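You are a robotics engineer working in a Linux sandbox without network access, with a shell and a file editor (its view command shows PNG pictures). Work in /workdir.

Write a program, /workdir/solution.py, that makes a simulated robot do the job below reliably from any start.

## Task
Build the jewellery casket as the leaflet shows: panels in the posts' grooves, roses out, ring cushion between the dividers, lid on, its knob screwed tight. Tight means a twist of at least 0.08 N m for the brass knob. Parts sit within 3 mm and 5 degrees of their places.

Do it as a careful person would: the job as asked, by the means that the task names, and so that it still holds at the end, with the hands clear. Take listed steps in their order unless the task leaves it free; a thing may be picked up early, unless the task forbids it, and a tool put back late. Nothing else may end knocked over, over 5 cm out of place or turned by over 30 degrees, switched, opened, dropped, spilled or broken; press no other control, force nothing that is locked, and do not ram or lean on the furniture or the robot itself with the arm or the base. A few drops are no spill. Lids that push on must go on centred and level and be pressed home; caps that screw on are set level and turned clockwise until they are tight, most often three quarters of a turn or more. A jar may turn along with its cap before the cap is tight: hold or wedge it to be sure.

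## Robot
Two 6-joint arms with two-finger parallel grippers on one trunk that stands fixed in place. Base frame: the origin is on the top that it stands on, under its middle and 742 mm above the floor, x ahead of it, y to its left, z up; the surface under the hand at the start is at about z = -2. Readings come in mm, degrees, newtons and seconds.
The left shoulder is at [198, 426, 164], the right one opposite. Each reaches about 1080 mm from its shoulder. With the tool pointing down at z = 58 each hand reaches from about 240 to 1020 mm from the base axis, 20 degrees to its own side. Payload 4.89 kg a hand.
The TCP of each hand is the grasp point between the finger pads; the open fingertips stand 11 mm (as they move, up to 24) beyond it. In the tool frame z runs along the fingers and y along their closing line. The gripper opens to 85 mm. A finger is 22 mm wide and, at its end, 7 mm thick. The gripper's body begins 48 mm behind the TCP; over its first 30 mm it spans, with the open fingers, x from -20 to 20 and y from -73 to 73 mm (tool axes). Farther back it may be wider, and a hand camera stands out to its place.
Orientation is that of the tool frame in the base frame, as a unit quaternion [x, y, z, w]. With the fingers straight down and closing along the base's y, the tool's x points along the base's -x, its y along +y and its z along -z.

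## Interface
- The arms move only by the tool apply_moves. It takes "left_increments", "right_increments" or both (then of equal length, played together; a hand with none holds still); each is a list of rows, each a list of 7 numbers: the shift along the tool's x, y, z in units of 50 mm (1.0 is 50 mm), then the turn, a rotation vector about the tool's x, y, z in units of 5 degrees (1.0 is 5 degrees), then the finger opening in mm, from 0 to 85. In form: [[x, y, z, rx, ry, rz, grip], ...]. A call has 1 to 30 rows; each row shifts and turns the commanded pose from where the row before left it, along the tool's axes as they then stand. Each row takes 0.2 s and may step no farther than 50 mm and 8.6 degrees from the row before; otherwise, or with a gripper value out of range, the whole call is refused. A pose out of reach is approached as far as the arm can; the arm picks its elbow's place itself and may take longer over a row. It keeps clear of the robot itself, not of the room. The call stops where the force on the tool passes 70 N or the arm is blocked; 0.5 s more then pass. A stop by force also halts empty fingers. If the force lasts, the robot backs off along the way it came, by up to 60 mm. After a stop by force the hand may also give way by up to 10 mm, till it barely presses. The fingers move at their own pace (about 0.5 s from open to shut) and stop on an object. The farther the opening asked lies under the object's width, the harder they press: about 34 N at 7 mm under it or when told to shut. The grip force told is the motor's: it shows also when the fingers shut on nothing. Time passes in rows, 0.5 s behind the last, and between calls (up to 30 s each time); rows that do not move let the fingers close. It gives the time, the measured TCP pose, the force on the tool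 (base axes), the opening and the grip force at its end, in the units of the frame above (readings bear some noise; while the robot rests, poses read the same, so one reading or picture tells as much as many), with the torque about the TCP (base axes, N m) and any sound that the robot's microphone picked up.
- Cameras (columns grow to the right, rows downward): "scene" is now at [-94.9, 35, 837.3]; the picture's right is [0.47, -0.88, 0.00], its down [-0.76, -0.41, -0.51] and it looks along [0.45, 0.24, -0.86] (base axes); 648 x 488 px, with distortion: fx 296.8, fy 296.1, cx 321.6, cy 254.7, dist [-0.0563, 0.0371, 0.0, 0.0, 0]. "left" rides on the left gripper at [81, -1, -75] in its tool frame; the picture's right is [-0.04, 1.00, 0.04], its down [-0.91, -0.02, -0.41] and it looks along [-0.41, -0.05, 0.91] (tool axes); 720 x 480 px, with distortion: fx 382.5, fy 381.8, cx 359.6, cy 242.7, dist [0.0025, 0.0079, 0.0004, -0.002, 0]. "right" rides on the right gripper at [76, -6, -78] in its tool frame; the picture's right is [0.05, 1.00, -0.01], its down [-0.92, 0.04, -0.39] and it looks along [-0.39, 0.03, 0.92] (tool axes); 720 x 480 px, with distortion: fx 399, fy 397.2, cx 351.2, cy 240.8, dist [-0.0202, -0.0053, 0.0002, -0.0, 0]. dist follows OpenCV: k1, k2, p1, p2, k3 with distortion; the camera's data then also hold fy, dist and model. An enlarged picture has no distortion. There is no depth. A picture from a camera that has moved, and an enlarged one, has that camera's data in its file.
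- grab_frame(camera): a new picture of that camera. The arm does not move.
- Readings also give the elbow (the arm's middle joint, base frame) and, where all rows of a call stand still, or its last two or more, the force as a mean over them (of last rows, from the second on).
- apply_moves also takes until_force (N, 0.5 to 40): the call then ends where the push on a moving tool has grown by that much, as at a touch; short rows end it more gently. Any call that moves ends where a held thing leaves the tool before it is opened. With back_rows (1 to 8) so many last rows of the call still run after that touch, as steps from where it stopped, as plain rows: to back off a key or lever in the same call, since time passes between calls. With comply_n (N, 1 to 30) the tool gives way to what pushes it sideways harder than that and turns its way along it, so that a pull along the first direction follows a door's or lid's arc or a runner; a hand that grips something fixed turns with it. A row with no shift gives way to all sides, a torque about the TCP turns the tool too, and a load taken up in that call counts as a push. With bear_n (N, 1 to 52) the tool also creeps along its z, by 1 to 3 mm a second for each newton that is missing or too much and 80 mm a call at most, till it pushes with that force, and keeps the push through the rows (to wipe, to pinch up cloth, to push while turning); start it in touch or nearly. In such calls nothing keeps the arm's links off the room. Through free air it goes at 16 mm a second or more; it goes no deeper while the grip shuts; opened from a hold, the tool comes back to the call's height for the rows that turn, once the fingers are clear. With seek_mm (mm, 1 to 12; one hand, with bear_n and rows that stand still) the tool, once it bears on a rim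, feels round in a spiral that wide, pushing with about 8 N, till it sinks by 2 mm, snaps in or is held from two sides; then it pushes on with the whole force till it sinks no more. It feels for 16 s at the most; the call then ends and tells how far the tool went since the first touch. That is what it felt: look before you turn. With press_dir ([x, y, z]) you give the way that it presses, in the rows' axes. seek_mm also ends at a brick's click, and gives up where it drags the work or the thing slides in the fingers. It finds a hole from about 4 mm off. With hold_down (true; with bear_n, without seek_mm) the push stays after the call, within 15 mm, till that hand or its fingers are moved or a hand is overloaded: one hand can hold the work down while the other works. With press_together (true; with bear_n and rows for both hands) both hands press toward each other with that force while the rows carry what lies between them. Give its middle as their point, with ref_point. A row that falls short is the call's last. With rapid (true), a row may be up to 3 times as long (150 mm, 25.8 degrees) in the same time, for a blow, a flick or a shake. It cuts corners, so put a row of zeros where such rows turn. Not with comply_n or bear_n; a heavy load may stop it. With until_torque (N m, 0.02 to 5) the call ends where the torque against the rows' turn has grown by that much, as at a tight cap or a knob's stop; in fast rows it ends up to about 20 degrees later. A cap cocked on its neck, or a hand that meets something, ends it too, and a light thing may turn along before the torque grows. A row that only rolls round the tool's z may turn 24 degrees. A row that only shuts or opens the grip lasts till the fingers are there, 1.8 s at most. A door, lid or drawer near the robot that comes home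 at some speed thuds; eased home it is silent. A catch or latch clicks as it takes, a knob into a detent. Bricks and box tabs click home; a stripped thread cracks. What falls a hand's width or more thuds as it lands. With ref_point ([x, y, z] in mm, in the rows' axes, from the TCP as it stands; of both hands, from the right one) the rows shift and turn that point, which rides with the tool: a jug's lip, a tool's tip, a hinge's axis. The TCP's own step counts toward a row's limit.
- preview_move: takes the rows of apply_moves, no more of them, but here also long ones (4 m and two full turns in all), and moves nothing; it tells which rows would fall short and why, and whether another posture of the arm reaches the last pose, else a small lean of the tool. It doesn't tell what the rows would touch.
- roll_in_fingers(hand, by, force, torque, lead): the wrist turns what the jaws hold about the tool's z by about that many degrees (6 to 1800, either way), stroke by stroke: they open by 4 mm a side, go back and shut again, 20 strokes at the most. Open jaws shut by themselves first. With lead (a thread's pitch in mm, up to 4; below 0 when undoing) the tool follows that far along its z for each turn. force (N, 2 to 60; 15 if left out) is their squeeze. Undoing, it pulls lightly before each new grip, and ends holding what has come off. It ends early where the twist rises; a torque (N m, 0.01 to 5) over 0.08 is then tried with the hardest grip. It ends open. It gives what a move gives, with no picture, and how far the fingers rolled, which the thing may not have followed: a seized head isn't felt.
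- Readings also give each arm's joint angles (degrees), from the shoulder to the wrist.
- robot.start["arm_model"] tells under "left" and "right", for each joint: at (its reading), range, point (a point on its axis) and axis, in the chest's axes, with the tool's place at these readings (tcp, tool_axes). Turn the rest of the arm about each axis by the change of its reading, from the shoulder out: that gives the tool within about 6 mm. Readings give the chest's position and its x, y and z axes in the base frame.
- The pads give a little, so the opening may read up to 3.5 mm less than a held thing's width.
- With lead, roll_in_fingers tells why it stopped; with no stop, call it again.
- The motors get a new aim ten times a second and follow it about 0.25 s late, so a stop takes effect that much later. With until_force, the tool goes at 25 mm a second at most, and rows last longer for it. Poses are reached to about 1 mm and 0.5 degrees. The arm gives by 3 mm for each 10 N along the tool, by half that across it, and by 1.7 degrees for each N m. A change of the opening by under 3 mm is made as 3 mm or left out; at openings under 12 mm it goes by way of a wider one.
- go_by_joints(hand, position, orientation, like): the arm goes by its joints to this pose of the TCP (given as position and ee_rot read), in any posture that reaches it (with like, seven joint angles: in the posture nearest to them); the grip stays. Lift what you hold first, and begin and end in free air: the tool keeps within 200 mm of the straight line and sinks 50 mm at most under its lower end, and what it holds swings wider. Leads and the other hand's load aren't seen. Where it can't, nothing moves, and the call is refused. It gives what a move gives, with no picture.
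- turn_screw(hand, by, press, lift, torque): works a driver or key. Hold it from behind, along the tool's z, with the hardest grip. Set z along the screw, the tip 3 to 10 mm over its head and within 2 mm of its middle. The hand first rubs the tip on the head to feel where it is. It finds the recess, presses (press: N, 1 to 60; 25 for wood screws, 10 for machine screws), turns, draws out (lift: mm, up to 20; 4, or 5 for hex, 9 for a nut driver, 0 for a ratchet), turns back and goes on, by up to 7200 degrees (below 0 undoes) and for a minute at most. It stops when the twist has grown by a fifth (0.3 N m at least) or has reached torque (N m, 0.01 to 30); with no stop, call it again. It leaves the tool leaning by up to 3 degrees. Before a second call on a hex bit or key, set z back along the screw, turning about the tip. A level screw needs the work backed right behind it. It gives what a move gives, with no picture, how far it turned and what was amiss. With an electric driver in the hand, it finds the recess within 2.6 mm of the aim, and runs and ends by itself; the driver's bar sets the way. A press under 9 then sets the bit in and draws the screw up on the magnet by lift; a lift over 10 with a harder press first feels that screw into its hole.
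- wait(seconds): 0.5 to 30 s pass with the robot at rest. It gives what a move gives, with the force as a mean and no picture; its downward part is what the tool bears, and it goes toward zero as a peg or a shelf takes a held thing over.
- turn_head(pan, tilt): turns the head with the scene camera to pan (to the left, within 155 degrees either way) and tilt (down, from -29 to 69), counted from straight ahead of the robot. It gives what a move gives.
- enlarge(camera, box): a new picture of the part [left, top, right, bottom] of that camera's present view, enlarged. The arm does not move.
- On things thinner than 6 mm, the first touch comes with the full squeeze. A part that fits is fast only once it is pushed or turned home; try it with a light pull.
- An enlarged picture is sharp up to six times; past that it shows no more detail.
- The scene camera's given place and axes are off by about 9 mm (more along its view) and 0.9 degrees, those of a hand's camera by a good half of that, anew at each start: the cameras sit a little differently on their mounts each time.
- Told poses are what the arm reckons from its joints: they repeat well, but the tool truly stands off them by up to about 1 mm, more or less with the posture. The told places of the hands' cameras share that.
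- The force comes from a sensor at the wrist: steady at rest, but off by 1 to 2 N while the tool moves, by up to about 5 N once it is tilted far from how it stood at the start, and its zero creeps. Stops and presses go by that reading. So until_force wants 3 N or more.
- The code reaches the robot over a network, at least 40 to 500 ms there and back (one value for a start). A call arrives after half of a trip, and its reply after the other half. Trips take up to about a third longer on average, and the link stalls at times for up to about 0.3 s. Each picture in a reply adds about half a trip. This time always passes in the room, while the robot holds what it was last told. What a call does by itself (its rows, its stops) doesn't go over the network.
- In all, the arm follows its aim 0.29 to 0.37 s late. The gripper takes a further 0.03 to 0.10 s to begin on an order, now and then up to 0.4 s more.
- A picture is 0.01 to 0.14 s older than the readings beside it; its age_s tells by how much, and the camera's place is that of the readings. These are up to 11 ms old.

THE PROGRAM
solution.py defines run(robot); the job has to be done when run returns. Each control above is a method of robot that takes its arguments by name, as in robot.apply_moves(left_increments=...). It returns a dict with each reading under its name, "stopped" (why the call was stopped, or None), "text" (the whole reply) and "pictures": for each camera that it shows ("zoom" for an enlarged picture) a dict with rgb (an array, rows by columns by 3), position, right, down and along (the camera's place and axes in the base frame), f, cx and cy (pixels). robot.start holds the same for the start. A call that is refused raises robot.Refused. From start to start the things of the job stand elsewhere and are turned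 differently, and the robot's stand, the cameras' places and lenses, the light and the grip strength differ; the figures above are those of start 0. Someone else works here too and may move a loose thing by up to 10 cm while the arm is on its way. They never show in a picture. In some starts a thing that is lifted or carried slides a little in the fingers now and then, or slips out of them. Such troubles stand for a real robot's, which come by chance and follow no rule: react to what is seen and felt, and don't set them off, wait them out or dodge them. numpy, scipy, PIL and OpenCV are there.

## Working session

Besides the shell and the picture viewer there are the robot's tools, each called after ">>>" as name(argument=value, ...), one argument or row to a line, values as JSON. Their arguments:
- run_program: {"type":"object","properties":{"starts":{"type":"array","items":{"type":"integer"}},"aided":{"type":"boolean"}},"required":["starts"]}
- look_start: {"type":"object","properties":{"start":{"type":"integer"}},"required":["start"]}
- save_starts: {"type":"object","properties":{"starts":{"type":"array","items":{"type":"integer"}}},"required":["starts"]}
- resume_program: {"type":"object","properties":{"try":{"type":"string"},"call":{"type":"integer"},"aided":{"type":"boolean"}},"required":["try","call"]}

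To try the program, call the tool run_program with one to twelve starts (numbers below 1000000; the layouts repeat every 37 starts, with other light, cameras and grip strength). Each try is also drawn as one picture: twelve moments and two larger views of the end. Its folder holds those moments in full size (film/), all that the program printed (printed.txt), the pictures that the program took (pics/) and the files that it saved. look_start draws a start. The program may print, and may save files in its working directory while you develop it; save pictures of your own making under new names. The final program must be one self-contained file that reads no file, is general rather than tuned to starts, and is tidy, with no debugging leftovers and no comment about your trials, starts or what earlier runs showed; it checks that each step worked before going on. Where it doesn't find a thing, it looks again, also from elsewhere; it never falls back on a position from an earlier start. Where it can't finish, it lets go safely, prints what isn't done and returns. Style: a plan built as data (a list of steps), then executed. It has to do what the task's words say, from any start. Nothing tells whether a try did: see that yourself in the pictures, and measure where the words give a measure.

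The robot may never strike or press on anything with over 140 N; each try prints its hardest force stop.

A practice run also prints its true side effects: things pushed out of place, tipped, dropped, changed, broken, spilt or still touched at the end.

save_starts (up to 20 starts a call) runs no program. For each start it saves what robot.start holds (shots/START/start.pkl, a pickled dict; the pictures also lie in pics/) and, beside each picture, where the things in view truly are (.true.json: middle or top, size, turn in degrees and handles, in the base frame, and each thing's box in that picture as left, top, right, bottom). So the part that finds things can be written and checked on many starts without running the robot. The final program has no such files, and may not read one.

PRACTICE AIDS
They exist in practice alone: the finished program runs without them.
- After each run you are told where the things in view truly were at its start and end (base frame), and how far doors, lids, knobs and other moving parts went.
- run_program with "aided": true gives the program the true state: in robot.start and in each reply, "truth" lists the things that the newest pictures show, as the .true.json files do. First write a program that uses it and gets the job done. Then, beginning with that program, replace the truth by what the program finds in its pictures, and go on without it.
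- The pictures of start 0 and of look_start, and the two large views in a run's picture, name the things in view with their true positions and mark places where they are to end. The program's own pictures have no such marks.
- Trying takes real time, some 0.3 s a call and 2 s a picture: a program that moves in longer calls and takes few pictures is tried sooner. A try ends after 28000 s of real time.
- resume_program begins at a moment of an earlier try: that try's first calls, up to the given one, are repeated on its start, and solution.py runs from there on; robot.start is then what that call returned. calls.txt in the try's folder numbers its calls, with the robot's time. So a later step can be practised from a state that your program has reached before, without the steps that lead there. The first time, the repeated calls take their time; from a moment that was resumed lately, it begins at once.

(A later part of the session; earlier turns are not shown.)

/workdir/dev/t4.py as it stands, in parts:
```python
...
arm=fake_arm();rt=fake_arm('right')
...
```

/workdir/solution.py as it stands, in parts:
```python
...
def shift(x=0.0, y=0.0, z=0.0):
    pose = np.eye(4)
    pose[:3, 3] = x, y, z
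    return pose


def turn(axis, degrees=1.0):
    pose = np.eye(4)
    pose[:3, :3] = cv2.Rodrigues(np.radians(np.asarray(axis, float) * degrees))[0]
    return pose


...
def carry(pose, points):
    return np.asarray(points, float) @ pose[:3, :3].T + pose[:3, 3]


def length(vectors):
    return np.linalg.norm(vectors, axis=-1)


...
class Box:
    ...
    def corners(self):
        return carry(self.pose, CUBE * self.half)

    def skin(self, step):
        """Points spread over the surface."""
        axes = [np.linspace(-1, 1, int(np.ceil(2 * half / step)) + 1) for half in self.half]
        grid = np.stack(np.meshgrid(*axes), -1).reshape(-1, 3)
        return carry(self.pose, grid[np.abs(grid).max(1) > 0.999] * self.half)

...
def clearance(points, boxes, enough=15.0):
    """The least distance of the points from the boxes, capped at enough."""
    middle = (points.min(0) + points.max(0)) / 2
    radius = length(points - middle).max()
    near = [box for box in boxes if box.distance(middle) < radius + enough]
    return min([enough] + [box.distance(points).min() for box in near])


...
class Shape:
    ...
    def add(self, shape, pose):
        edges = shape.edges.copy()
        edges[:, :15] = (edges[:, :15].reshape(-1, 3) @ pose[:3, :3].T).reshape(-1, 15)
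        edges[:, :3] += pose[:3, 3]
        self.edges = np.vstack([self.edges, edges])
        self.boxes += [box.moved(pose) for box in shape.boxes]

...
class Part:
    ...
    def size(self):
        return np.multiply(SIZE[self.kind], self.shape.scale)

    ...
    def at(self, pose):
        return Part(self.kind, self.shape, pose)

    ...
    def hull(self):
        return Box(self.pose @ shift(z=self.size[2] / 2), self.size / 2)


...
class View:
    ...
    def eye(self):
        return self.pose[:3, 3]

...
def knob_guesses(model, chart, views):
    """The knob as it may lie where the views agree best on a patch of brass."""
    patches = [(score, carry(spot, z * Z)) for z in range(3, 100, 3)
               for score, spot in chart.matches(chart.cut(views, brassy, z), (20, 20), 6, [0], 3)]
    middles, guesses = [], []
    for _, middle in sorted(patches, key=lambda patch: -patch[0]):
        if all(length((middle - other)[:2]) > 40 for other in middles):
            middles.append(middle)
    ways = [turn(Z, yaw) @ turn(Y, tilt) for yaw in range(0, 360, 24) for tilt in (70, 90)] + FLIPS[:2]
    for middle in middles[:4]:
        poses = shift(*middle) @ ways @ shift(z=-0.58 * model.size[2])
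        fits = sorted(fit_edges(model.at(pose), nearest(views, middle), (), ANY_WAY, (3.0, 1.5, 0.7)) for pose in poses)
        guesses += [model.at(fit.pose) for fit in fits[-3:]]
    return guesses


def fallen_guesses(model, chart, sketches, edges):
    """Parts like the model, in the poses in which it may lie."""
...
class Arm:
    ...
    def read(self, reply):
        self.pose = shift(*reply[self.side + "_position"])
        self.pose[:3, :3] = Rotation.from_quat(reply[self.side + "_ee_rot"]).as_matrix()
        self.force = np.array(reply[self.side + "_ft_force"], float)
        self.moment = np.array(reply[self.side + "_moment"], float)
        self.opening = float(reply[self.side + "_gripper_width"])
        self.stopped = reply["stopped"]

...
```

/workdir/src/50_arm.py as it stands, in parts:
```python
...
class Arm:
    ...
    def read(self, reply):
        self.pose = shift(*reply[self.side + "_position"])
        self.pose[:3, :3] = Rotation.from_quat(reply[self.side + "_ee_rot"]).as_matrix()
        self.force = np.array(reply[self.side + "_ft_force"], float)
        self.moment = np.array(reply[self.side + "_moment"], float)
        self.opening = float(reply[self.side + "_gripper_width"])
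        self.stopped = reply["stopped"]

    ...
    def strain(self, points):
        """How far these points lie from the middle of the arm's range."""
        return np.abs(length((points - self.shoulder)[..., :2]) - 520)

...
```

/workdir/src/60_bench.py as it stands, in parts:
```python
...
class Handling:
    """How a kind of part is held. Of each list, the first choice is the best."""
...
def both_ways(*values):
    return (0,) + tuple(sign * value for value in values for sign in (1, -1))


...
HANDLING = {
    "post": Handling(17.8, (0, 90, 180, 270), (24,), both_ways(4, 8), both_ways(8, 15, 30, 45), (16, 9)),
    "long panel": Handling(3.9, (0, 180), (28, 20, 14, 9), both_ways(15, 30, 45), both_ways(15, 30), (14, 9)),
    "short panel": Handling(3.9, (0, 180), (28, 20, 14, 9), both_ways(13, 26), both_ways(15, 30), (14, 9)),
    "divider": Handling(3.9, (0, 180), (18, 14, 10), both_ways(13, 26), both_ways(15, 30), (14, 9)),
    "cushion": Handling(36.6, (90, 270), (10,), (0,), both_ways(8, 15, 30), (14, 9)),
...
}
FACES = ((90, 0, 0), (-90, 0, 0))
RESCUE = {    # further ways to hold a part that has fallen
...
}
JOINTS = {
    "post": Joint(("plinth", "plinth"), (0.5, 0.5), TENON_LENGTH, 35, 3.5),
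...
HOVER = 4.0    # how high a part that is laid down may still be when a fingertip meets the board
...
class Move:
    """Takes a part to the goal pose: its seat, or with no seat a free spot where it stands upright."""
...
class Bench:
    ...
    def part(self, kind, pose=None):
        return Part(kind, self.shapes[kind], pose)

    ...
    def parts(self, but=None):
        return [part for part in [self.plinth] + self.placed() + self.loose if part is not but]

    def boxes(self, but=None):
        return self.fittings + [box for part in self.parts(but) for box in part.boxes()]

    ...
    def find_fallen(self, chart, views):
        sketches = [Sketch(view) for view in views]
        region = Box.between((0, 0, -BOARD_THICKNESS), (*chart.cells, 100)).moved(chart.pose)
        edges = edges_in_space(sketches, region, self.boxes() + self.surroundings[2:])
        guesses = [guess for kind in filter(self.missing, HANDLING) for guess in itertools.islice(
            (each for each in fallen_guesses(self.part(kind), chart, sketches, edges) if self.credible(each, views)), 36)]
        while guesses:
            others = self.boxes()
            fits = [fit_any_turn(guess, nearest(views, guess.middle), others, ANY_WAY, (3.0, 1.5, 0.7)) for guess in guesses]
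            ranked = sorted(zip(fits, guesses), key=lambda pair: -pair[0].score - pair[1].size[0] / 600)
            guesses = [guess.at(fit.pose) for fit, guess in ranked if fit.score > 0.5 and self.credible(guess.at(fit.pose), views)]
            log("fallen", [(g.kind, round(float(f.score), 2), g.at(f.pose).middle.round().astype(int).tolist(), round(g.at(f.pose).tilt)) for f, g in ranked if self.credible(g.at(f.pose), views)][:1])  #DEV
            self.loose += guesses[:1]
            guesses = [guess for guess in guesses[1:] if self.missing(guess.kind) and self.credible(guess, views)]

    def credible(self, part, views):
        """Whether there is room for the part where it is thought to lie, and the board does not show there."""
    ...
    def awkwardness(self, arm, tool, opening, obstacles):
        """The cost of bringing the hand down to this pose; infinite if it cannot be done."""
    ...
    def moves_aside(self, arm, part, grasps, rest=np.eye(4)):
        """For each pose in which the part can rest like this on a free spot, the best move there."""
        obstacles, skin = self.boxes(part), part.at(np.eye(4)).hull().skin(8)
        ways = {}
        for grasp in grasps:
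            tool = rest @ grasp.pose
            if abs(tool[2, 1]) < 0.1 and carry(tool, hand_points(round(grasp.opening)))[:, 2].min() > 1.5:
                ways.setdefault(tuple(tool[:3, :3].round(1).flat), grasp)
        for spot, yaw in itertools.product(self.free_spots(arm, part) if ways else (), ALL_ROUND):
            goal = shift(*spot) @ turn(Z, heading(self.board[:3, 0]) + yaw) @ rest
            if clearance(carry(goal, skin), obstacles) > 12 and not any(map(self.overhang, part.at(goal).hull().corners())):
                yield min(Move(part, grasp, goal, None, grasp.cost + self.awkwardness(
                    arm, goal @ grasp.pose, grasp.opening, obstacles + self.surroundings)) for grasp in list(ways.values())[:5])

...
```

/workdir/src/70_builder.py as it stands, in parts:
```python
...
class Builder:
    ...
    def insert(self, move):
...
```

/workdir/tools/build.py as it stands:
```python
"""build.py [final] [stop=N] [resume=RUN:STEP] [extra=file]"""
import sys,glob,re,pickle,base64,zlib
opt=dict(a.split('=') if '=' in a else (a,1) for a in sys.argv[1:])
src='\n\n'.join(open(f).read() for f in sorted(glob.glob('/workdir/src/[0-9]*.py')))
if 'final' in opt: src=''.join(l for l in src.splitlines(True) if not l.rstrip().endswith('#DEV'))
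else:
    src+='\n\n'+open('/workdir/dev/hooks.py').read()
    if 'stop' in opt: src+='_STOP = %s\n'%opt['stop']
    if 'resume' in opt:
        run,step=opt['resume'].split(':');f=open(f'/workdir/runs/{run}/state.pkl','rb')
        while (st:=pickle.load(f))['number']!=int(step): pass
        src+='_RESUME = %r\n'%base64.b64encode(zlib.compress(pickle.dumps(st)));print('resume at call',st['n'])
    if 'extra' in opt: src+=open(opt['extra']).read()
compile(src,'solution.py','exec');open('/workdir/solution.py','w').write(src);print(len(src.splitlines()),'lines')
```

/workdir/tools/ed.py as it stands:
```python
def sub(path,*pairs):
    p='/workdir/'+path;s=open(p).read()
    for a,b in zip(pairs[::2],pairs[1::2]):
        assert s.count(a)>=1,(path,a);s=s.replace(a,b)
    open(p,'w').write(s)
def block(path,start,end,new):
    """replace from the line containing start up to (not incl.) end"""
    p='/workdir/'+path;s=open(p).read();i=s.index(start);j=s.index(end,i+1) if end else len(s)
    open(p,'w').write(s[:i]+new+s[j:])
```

>>> resume_program(
  try="019_start196",
  call=1094,
)

```text
start 196: the program ran to its end; ended at 2374 s after 346 calls; force stops 0; side effects: none; picture: runs/025_start196/film.png
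truly, at the start (base frame, mm): corner post middle [415.0, 449.0, 34.0], turned -122.0 degrees; corner post middle [371.0, 407.0, 30.0], turned -36.0 degrees; corner post middle [313.0, 346.0, 35.0], turned -137.0 degrees; corner post middle [254.0, 302.0, 34.0], turned 165.0 degrees; long rose panel middle [597.0, 389.0, 29.0], turned 43.0 degrees; long rose panel middle [626.0, 358.0, 29.0], turned 43.0 degrees; short rose panel middle [470.0, 514.0, 29.0], turned 2.0 degrees; short rose panel middle [568.0, 420.0, 29.0], turned 8.0 degrees; divider middle [539.0, 451.0, 21.0], turned -137.0 degrees; divider middle [510.0, 483.0, 21.0], turned 43.0 degrees; ring cushion middle [225.0, 204.0, 20.0], turned -14.0 degrees; casket lid middle [290.0, 96.0, 25.0], turned 37.0 degrees; brass knob middle [152.0, 171.0, 18.0], turned 146.0 degrees; casket leaflet middle [607.0, 108.0, 130.0], turned -136.0 degrees; casket plinth middle [422.0, 264.0, 17.0], turned -137.0 degrees; blue work board middle [397.0, 291.0, 8.0], turned -137.0 degrees
truly, at the end (base frame, mm): corner post middle [335.0, 249.0, 40.0], turned -46.0 degrees; corner post middle [401.0, 178.0, 40.0], turned 43.0 degrees; short rose panel middle [368.0, 213.0, 45.0], turned -48.0 degrees; casket lid middle [422.0, 264.0, 73.0], turned 41.0 degrees; brass knob middle [422.0, 264.0, 87.0], turned -89.0 degrees; casket plinth middle [422.0, 264.0, 17.0], turned -137.0 degrees; blue work board middle [397.0, 291.0, 8.0], turned -137.0 degrees; casket leaflet middle [607.0, 108.0, 130.0], turned -136.0 degrees
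stand up what lies: the arm stopped: stopped in row 19 (left hand): the held thing left the tool; the commanded pose is now the measured one
The casket is built.
```

```bash
cd /workdir && grep -v "settle\|standing\|PLAN\|plinth match\|reseat\|track" runs/025_start196/log.txt | cut -c1-150 | head -70
```

```text
[45 1683] ==== STEP 1 survey
[45 1683] recheck knob 0.01 [-0.79 -0.92 -0.03 -0.92  0.11 -0.1 ]
[45 1683] fallen [('knob', 0.65, [199, 116, 18], 180)]
[45 1683] survey ['knob']
[45 1683] ==== STEP 2 rescue knob
[52 1683] preview (156.9 192.9 28.2 yaw -137.2 tilt 105.0) left hand would fall short: row 10, 11, 12, 13, 14 (row 10: the arm would meet the robot's 
[54 1683] ASIDE knob (199.5 115.9 30.0 yaw -118.4 tilt 179.6) pitch -120 cost 17.5 (259.2 120.8 20.5 yaw -107.2 tilt 90.0)
[62 1736] measure knob 0.61 0.49 [ 0.06 -0.39  1.13 -0.31 -0.16 -3.33] (199.8 115.6 28.9 yaw -115.1 tilt 179.6)
[62 1736] measure knob 0.87 0.87 [ 0.28 -0.07 -0.5   0.28  0.04 -0.  ] (199.8 115.3 29.4 yaw -115.1 tilt 179.7)
[65 1744] feel 32.5 of 32.2 False 4.0 [-1.3  1.1 -0.8] [-0.18  0.    0.02] [-0.17  0.06  0.17 -0.55]
[66 1746] gripped 21.8 [-1.3  0.7 -0.6]
[67 1749] feel -16.3 of -16.0 False 5.0 [-1.7  0.8 -1.8] [-0.26  0.1   0.03] [ 0.73  0.69 -0.11  0.03]
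[69 1754] STOPPED stopped in row 19 (left hand): the held thing left the tool; the commanded pose is now the measured one
[69 1754] TROUBLE the arm stopped: stopped in row 19 (left hand): the held thing left the tool; the commanded pose is now the measured one
[70 1755] gripped 12.9 [ 0.4  1.2 -1.1]
[71 1757] opened 31.6 [ 0.5  1.3 -1. ]
[119 1805] ==== STEP 3 survey
[119 1805] recheck knob 0.05 [ 0.46  0.25 -0.54 -2.16 -0.84 -0.13]
[119 1805] fallen [('knob', 0.58, [311, 113, 17], 73)]
[119 1805] survey ['knob']
[119 1805] ==== STEP 4 rescue knob
[128 1805] ASIDE knob (310.6 124.3 13.6 yaw 93.5 tilt 72.7) pitch -90 cost 12.5 (488.4 382.0 20.5 yaw 129.4 tilt 90.0)
[136 1862] measure knob 0.61 0.56 [ 0.53  0.27 -0.1   2.11  0.3  19.77] (310.4 124.5 14.1 yaw 144.1 tilt 72.1)
[136 1862] measure knob 0.56 0.56 [ 0.07 -0.16 -0.27 -0.22 -0.03 -0.01] (310.5 124.8 14.1 yaw 144.1 tilt 72.2)
[139 1870] feel 30.0 of 30.5 False 4.0 [3.2 0.1 0.7] [ 0.47  0.05 -0.01] [ 0.03 -0.18 -0.03  0.  ]
[140 1871] gripped 22.2 [2.3 0.  0.5]
[141 1874] feel -15.8 of -16.0 False 5.0 [ 2.8  0.3 -0.5] [ 0.38 -0.03  0.01] [ 0.66  0.72 -0.    0.08]
[145 1886] feel 15.9 of 15.1 False 4.0 [ 0.8  0.8 -0.5] [0.07 0.13 0.01] [-0.19  0.32  0.06  0.1 ]
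[146 1891] feel 11.5 of 17.2 True 3.5 [1.1 0.5 0.4] [0.04 0.11 0.  ] [ 0.09  0.48  0.06 -0.01]
[147 1893] opened 31.2 [ 1.1  0.5 -0.1]
[193 1941] ==== STEP 5 survey
[193 1941] fallen [('knob', 0.58, [500, 388, 18], 92)]
[193 1941] survey ['knob']
[193 1941] ==== STEP 6 rescue knob
[196 1941] preview (255.4 124.0 30.2 yaw 162.8 tilt 150.0) left hand would fall short: row 12 (row 12: the arm would meet the robot's body; short by 8
[198 1941] ASIDE knob (488.1 384.8 18.8 yaw 13.9 tilt 92.1) pitch -30 cost 10.5 (291.1 95.3 5.4 yaw 162.8 tilt 0.0)
[206 1985] measure knob 0.59 0.58 [-0.54  1.19  0.36  1.62  1.26 -0.87] (488.7 383.7 18.3 yaw 58.9 tilt 90.9)
[206 1985] measure knob 0.65 0.65 [ 0.02 -0.64  0.15  0.05  0.06 -0.01] (488.6 384.3 18.3 yaw 61.1 tilt 90.8)
[209 1992] feel 31.0 of 31.4 False 4.0 [0.9 0.4 2.3] [-0.07 -0.23 -0.04] [ 0.64  0.13  0.16 -0.23]
[210 1995] gripped 21.8 [0.8 0.6 2.7]
[211 1998] feel -16.1 of -16.0 False 5.0 [1.2 0.  2.3] [-0.13 -0.28 -0.03] [ 0.17  0.15 -0.09 -0.03]
[215 2010] feel 15.5 of 15.6 False 4.0 [2.8 0.3 0.1] [ 0.17  0.36 -0.01] [ 0.25  0.27 -0.02  0.26]
[216 2014] feel 9.2 of 18.1 True 3.5 [2.2 0.7 0.6] [ 0.2   0.22 -0.01] [-4.61 -0.18 -0.22 -0.29]
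[217 2016] opened 30.8 [2.4 0.6 0.4]
[263 2063] ==== STEP 7 survey
[263 2063] survey ['knob']
[263 2063] ==== STEP 8 knob
[271 2063] MOVE knob (293.1 94.6 5.9 yaw -137.0 tilt 0.1) pitch 0 cost 0.9 (421.5 263.7 76.6 yaw -107.2 tilt 0.1) True
[277 2077] measure lid 0.88 0.87 [-0.01  0.33 -0.02  0.15  0.07 -0.  ] (422.0 264.2 62.7 yaw 43.0 tilt 0.2)
[277 2077] fitting -0.603 0.515 0.175 [-0.64 -0.64 -0.57 -0.57  0.55  0.48  0.48  0.55]
[285 2086] measure knob 0.54 0.36 [-0.52  0.35  0.01 -0.02 -0.02  2.02] (293.7 94.7 5.5 yaw -135.0 tilt 0.0)
[285 2086] measure knob 0.73 0.73 [-0.05 -0.02  0.06 -0.01 -0.    0.  ] (293.7 94.8 5.5 yaw -135.0 tilt 0.0)
[288 2094] feel 32.2 of 32.0 False 4.0 [0.9 0.4 0. ] [ 0.12  0.05 -0.01] [-0.02 -0.2   0.11 -0.18]
[289 2097] gripped 21.8 [ 0.6  0.7 -0.2]
[290 2100] feel -15.8 of -16.0 False 5.0 [ 0.2  0.6 -1.2] [ 0.06 -0.04  0.  ] [-0.28 -0.    0.    0.  ]
[294 2112] feel 15.0 of 20.0 True 3.0 [0.3 0.8 0.6] [ 0.11 -0.   -0.03] [-1.54 -0.11  0.08 -0.02]
[294 2112] gauge 1.542
[297 2114] measure knob 0.83 0.83 [-0.3  -0.35  0.04 -0.11 -0.06  0.  ] (418.4 265.4 95.6 yaw -107.0 tilt 0.2)
[297 2114] hold [ 0.16  0.32  1.2   0.06  0.   -0.  ]
[299 2120] feel 5.7 of 5.4 False 3.0 [ 0.3  0.9 -0.1] [ 0.14  0.01 -0.02] [ 0.04  0.04 -0.05 -0.02]
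[299 2120] PECK [0. 0.] [0. 0.] False [-0.   -0.02 -3.47]
[300 2138] screw [ 0.21  0.67  0.7   0.26 -0.28 79.87] [0.2 0.9 0. ] 32.8
[301 2140] opened 32.8 [ 0.1  0.9 -0.2]
[310 2148] measure knob 0.77 0.76 [ 0.8   0.41 -0.97  0.01  0.37  1.77] (422.3 263.3 79.5 yaw -105.3 tilt 0.5)
[310 2148] INSPECT knob [0.18 0.92 2.93 0.06 0.32 1.96]
[313 2159] feel 45.7 of 45.2 False 4.0 [0.7 0.7 0. ] [ 0.11  0.08 -0.02] [-0.56  0.07 -0.23  0.17]
[314 2178] screw [ 0.32  0.28  0.6   0.57  0.25 79.57] [ 0.2  0.7 -0.1] 32.8
[316 2200] screw [ 0.23  0.11  0.93  0.23  0.01 80.15] [ 0.7  0.7 -0.4] 32.8
[318 2223] screw [-0.3   0.49  0.99  0.04 -0.15 79.98] [ 0.5  0.8 -0.4] 32.8
[320 2245] screw [-0.12 -0.63 -0.1  -0.45 -0.31 79.71] [ 0.   0.7 -0.7] 32.8
```

```bash
cd /workdir && python tools/build.py final && awk 'length>120{print FILENAME":"FNR": "$0}' src/*.py | grep -v "#DEV"; python - <<'EOF'
import ast,re,collections
s=open('/workdir/solution.py').read();t=ast.parse(s)
words=collections.Counter(re.findall(r'[A-Za-z_]\w*',s))
names=set()
for n in ast.walk(t):
    if isinstance(n,(ast.FunctionDef,ast.ClassDef)): names.add(n.name)
    if isinstance(n,ast.Name) and isinstance(n.ctx,ast.Store): names.add(n.id)
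    if isinstance(n,ast.Attribute) and isinstance(n.ctx,ast.Store): names.add(n.attr)
    if isinstance(n,ast.alias): names.add(n.asname or n.name)
loads={n.id for n in ast.walk(t) if isinstance(n,ast.Name) and isinstance(n.ctx,ast.Load)}|{n.attr for n in ast.walk(t) if isinstance(n,ast.Attribute) and isinstance(n.ctx,ast.Load)}
print('never read:',sorted(names-loads))
for f in ast.walk(t):
    if isinstance(f,ast.FunctionDef):
        st={n.id for n in ast.walk(f) if isinstance(n,ast.Name) and isinstance(n.ctx,ast.Store)}|{a.arg for a in f.args.args};ld={n.id for n in ast.walk(f) if isinstance(n,ast.Name) and isinstance(n.ctx,ast.Load)}
        if st-ld-{'_','self'}: print(f.name,st-ld-{'_','self'})
import builtins
print('undefined:',{n.id for n in ast.walk(t) if isinstance(n,ast.Name)}-names-set(dir(builtins))-{a.arg for f in ast.walk(t) if isinstance(f,(ast.FunctionDef,ast.Lambda)) for a in f.args.args+[f.args.vararg,f.args.kwarg] if a})
EOF
```

```text
2129 lines
src/60_bench.py:42:     "post": Handling(17.8, (0, 90, 180, 270), (24, 16, 34, 44), both_ways(4, 8, 12), both_ways(*range(30, 106, 15)), (14, 7)),
src/60_bench.py:44:     "short panel": Handling(49.5, (0, 180), (8, 5, 4, 3), (12, -12, 24, -24, 36, -36), both_ways(15, 30), (12, 7), FACES),
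src/60_bench.py:46:     "cushion": Handling(29.5, (90, 270), (18, 12), (22, -22, 34, -34), both_ways(15, 30), (14, 9), ((0, 90, 0), (0, -90, 0))),
src/60_bench.py:99:         tops = [shift(z=part.size[2] / 2) @ way @ shift(z=abs(way[:3, 2] @ part.size) / 2) for way in map(turn, how.tops)]
src/60_bench.py:279:             (each for each in fallen_guesses(self.part(kind), chart, sketches, edges) if self.credible(each, views)), 36)]
src/60_bench.py:282:             fits = [fit_any_turn(guess, nearest(views, guess.middle), others, ANY_WAY, (3.0, 1.5, 0.7)) for guess in guesses]
src/60_bench.py:284:             guesses = [guess.at(fit.pose) for fit, guess in ranked if fit.score > 0.5 and self.credible(guess.at(fit.pose), views)]
src/60_bench.py:392:         merit = np.minimum(room, 50) + np.minimum(rim, 70) / 2 - arm.strain(places) / 25 - length(places - part.middle) / 80
src/60_bench.py:409:             if clearance(carry(goal, skin), obstacles) > 12 and not any(map(self.overhang, part.at(goal).hull().corners())):
src/60_bench.py:411:                     arm, goal @ grasp.pose, grasp.opening, obstacles + self.surroundings)) for grasp in list(ways.values())[:5])
src/60_bench.py:429:         choices = ([side @ turn(Z, roll) for roll in HANDLING[part.kind].yaws], [shift(z=part.size[2] + HOVER) @ turn(X, 180)])
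src/70_builder.py:41:         obstacles = [part.hull() for part in bench.parts(self.held)] + bench.fittings + bench.surroundings if bench else []
never read: ['_', '__init__', '__lt__', 'moment', 'run']
undefined: {'trouble'}
```

```bash
cd /workdir && cat src/40_finding.py | sed -n 1,170p
```

```text
# ---------------------------------------------------------------------------- finding things

UPRIGHT = (4, 4, 1.5, 0.3, 0.3, 8)    # slack of a part that stands on the board
LEVEL = (2, 2, 0.05, 0.02, 0.02, 0.5)    # of the plinth
SEATED = (2, 2, 0.05, 0.1, 0.1, 3)       # of a part in its seat
ANY_WAY = (4, 4, 4, 8, 8, 8)


def ramp(values, low, high):
    return np.clip((values - low) / (high - low), 0, 1)


def reddish(tones):
    return ramp(tones[..., 1], 0.14, 0.34)


def deep_red(tones):
    return ramp(tones[..., 1], 0.28, 0.44)


def wooden(tones):
    return deep_red(tones) * ramp(tones[..., 2], -0.1, -0.22)


def blue_or_red(tones):
    return np.maximum(ramp(tones[..., 2] - tones[..., 1], -0.26, -0.14), deep_red(tones) / 2)


def unlike_board(tones):
    return ramp(length(tones * (0.25, 1, 1)), 0.14, 0.3)


def brassy(tones):
    return ramp(tones[..., 1], 0.08, 0.18) * ramp(tones[..., 2], -0.42, -0.58)


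class Chart:
    """A level grid onto which pictures are laid, so that what lies at its height comes out sharp."""

    def __init__(self, pose, size, cell=1.0):
        self.cell = cell
        self.cells = tuple(int(side / cell) for side in size)
        self.pose = pose @ shift(-size[0] / 2, -size[1] / 2)

    def lay(self, view, image, z):
        """Lays an image that is rid of distortion onto the grid at height z."""
        plane = (inverse(view.pose) @ self.pose @ shift(z=z))[:3, [0, 1, 3]] * (self.cell, self.cell, 1)
        return cv2.warpPerspective(image, view.matrix @ plane, self.cells,
                                   flags=cv2.INTER_LINEAR | cv2.WARP_INVERSE_MAP)

    def cut(self, views, colour, z, known=()):
        """How much of a colour the views agree on at height z, leaving out the known boxes."""
        total = 0
        for view in views:
            free = 1.0 - view.covered([box.grown(1.0) for box in view.fingers() + list(known)])
            image = np.dstack([colour(view.tones) * free, free]).astype(np.float32)
            total = total + self.lay(view, cv2.undistort(image, view.matrix, view.dist), z)
        return total[..., 0] / np.maximum(total[..., 1], min(len(views), 1.5))

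    def spot(self, column, row, yaw=0.0):
        return self.pose @ shift(column * self.cell, row * self.cell) @ turn(Z, yaw)

    def matches(self, field, size, border, yaws, most=8):
        """The best places of a rectangle that is high in the field, with a low border."""
        radius = int((length(np.divide(size, 2) + border) + 1) / self.cell)
        x, y = np.meshgrid(*[np.arange(-radius, radius + 1) * self.cell] * 2)
        best, best_yaw = np.full(field.shape, -9.0), np.zeros(field.shape)
        for yaw in yaws:
            c, s = turn(Z, yaw)[:2, 0]
            outside = np.maximum(np.abs(c * x + s * y) - size[0] / 2, np.abs(c * y - s * x) - size[1] / 2)
            inner = ramp(outside, self.cell / 2, -self.cell / 2)
            ring = ramp(outside - border, self.cell / 2, -self.cell / 2) - inner
            kernel = (inner / inner.sum() - ring / ring.sum()).astype(np.float32)
            score = cv2.filter2D(field, -1, kernel, borderType=cv2.BORDER_CONSTANT)
            best_yaw[score > best] = yaw
            best = np.maximum(best, score)
        found = []
        for _ in range(most):
            row, column = np.unravel_index(best.argmax(), best.shape)
            found.append((best[row, column], self.spot(column, row, best_yaw[row, column])))
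            cv2.circle(best, (int(column), int(row)), int(12 / self.cell), -9.0, -1)
        return found


def find_board(view):
    """Roughly, the pose of the blue work board's middle, or None."""
    chart = Chart(shift(*view.eye[:2], BOARD_THICKNESS / 2), (1300, 1300), 8.0)
    score, pose = chart.matches(chart.cut([view], blue_or_red, 0), BOARD, 24, range(-90, 90, 2), 1)[0]
    log("board match", score, P(pose))  #DEV
    return pose if score > 0.3 else None


def find_lid(chart, views, scale, known):
    """The lid's pose, by its pale inlay in red wood, or None. The chart lies at the lid's foot."""
    field = chart.cut(views, deep_red, SIZE["lid"][2] * scale, known)
    score, pose = chart.matches(-field, np.multiply(INLAY, scale), 9, range(0, 180, 3), 1)[0]
    log("lid match", score)  #DEV
    return pose if score > 0.35 else None


def find_plinth(chart, views, scale):
    """The plinth's pose, by the wood round its lining, or None. The chart lies at the plinth's foot."""
    field = chart.cut(views, wooden, (DECK + 3) * scale)
    size = np.multiply((PAD_EDGES[2], PAD_HALF_WIDTH), 2 * scale)
    score, pose = chart.matches(-field, size, 15, range(-90, 90, 2), 1)[0]
    log("plinth match", score)  #DEV
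    return pose if score > 0.35 else None


def nearest(views, point, count=7):
    return sorted(views, key=lambda view: length(view.eye - point))[:count]


def colour_at(points, views, colour):
    """How much of the colour the views show at each of the points."""
    total, count = np.zeros((2, len(points)))
    for view in views:
        seen = view.shows(points)
        columns, rows = np.round(view.project(points[seen])).astype(int).T
        total[seen] += colour(view.tones[rows, columns])
        count += seen
    return total / np.maximum(count, 1)


def top_colour(part, views, colour):
    """How much of the colour the views show on the part's top, in its poorest fifth."""
    size = part.size
    long_side = (X, Y)[int(size[1] > size[0])] * size * (0.5 if part.kind in ("post", "knob") else 0.95)
    points = carry(part.pose, np.linspace(-0.5, 0.5, 25)[:, None] * long_side + Z * (size[2] - 0.5))
    return colour_at(points, views, colour).reshape(5, 5).mean(1).min()


def rose_side(part, views, others):
    """Above zero if the panel's +y face is the pale one with the roses, and not the pink lining."""
    size, paleness = part.size, []
    x, z = np.meshgrid(np.linspace(-0.42, 0.42, 24) * size[0], np.linspace(0.1, 0.9, 9) * size[2])
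    for side in (1, -1):
        points = carry(part.pose, np.c_[x.ravel(), np.full(x.size, side * (size[1] / 2 + 0.2)), z.ravel()])
        pale = []
        for view in views:
            facing = unit(view.eye - points) @ part.pose[:3, 1] * side > 0.2
            columns, rows = np.round(view.project(points[facing & view.shows(points, others)])).astype(int).T
            tones = view.tones[rows, columns]
            pale += list(tones @ (0.3, -1.0, -1.0))
        paleness.append(np.percentile(pale, 60) if len(pale) > 10 else -0.15)
    log("rose", np.round(paleness, 2))  #DEV
    return paleness[0] - paleness[1]


def fit_any_turn(part, views, others, slack, windows=(2.0, 1.0, 0.5)):
    """Like fit_edges, but tries a post's grooves on all four sides."""
    fit = fit_edges(part, views, others, slack, windows)
    if part.kind != "post":
        return fit
    turned = [part.at(fit.pose @ turn(Z, yaw)) for yaw in (0, 90, 180, 270)]
    fits = [fit_edges(each, views, others, slack, windows[-2:]) for each in turned]
    log("grooves", [round(fit.score, 2) for fit in fits])  #DEV
    return max(fits)


def find_standing(chart, views, model, count, known):
    """Up to count parts like the model that stand upright on the chart."""
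    kind, size = model.kind, model.size
    colour = brassy if kind == "knob" else reddish
    yaws = {"post": range(0, 90, 6), "knob": [0]}.get(kind, range(0, 180, 2))
    field = chart.cut(views, colour, size[2] - (3.5 if kind in ("cushion", "knob") else 1.0), known)
    found = []
    for score, pose in chart.matches(field, size[:2] * (0.85 if kind == "knob" else 1), 4, yaws, 14):
        part = model.at(pose)
        if score < 0.15 or len(found) == count:
```

```bash
cd /workdir && python - <<'EOF'
import sys;sys.path.insert(0,'tools')
from ed import *
block('src/60_bench.py','FACES = (','JOINTS = {','''FACES, FLANKS = ((90, 0, 0), (-90, 0, 0)), ((0, 90, 0), (0, -90, 0))
OFF_CENTRE = both_ways(12, 24, 36)[1:]
RESCUE = {    # further ways to hold a part that has fallen
    "post": Handling(17.8, (0, 90, 180, 270), (24, 16, 34, 44), both_ways(4, 8, 12),
                     both_ways(*range(30, 106, 15)), (14, 7)),
    "long panel": Handling(49.5, (0, 180), (8, 5, 4, 3), both_ways(15, 30, 45, 60), both_ways(15, 30), (12, 7), FACES),
    "short panel": Handling(49.5, (0, 180), (8, 5, 4, 3), OFF_CENTRE, both_ways(15, 30), (12, 7), FACES),
    "divider": Handling(33.7, (0, 180), (8, 5, 4, 3), OFF_CENTRE, both_ways(15, 30), (12, 7), FACES),
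    "cushion": Handling(29.5, (90, 270), (18, 12), (22, -22, 34, -34), both_ways(15, 30), (14, 9), FLANKS),
}
''')
sub('src/60_bench.py','''@ part.size) / 2) for way in map(turn, how.tops)]''','''@ part.size) / 2)
                for way in map(turn, how.tops)]''',
'''        guesses = [guess for kind in filter(self.missing, HANDLING) for guess in itertools.islice(
            (each for each in fallen_guesses(self.part(kind), chart, sketches, edges) if self.credible(each, views)), 36)]
''','''        guesses = []
        for kind in filter(self.missing, HANDLING):
            candidates = fallen_guesses(self.part(kind), chart, sketches, edges)
            guesses += itertools.islice((each for each in candidates if self.credible(each, views)), 36)
''',
'''ANY_WAY, (3.0, 1.5, 0.7)) for guess in guesses]''','''ANY_WAY, (3.0, 1.5, 0.7))
                    for guess in guesses]''',
'''for fit, guess in ranked if fit.score > 0.5 and self.credible(guess.at(fit.pose), views)]''','''for fit, guess in ranked
                       if fit.score > 0.5 and self.credible(guess.at(fit.pose), views)]''',
'''        merit = np.minimum(room, 50) + np.minimum(rim, 70) / 2 - arm.strain(places) / 25 - length(places - part.middle) / 80
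''','''        effort = arm.strain(places) / 25 + length(places - part.middle) / 80
        merit = np.minimum(room, 50) + np.minimum(rim, 70) / 2 - effort
''',
'''            if clearance(carry(goal, skin), obstacles) > 12 and not any(map(self.overhang, part.at(goal).hull().corners())):
                yield min(Move(part, grasp, goal, None, grasp.cost + self.awkwardness(
                    arm, goal @ grasp.pose, grasp.opening, obstacles + self.surroundings)) for grasp in list(ways.values())[:5])
''','''            if clearance(carry(goal, skin), things) < 12 or any(map(self.overhang, part.at(goal).hull().corners())):
                continue
            moves = []
            for grasp in list(ways.values())[:5]:
                cost = self.awkwardness(arm, goal @ grasp.pose, grasp.opening, things + self.surroundings)
                moves.append(Move(part, grasp, goal, None, grasp.cost + cost))
            yield min(moves)
''',
'''        obstacles, skin = self.boxes(part), part.at(np.eye(4)).hull().skin(8)
''','''        things, skin = self.boxes(part), part.at(np.eye(4)).hull().skin(8)
''',
'''        choices = ([side @ turn(Z, roll) for roll in HANDLING[part.kind].yaws], [shift(z=part.size[2] + HOVER) @ turn(X, 180)])
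''','''        upside_down = shift(z=part.size[2] + HOVER) @ turn(X, 180)
        choices = [side @ turn(Z, roll) for roll in HANDLING[part.kind].yaws], [upside_down]
''')
sub('src/70_builder.py','''        obstacles = [part.hull() for part in bench.parts(self.held)] + bench.fittings + bench.surroundings if bench else []
''','''        obstacles = []
        if bench:
            obstacles = [part.hull() for part in bench.parts(self.held)] + bench.fittings + bench.surroundings
''')
sub('src/50_arm.py','''"_moment"], float)
''','''"_moment"], float)  #DEV
''')
EOF
python tools/build.py final && awk 'length>120' solution.py; timeout 200 python dev/t4.py 7 | cut -c1-170; python tools/build.py; cp -r src src_v6
```

```text
2143 lines
7 ('013_start20', -1) {}
   post [  38. -138.   26.] tilt 44 [(8, 2.3), (15, 2.4)] to 0 (8, 2.4, [-136.0, -39.0, 0.0], 'lean 36') 9 27 s
2261 lines
```

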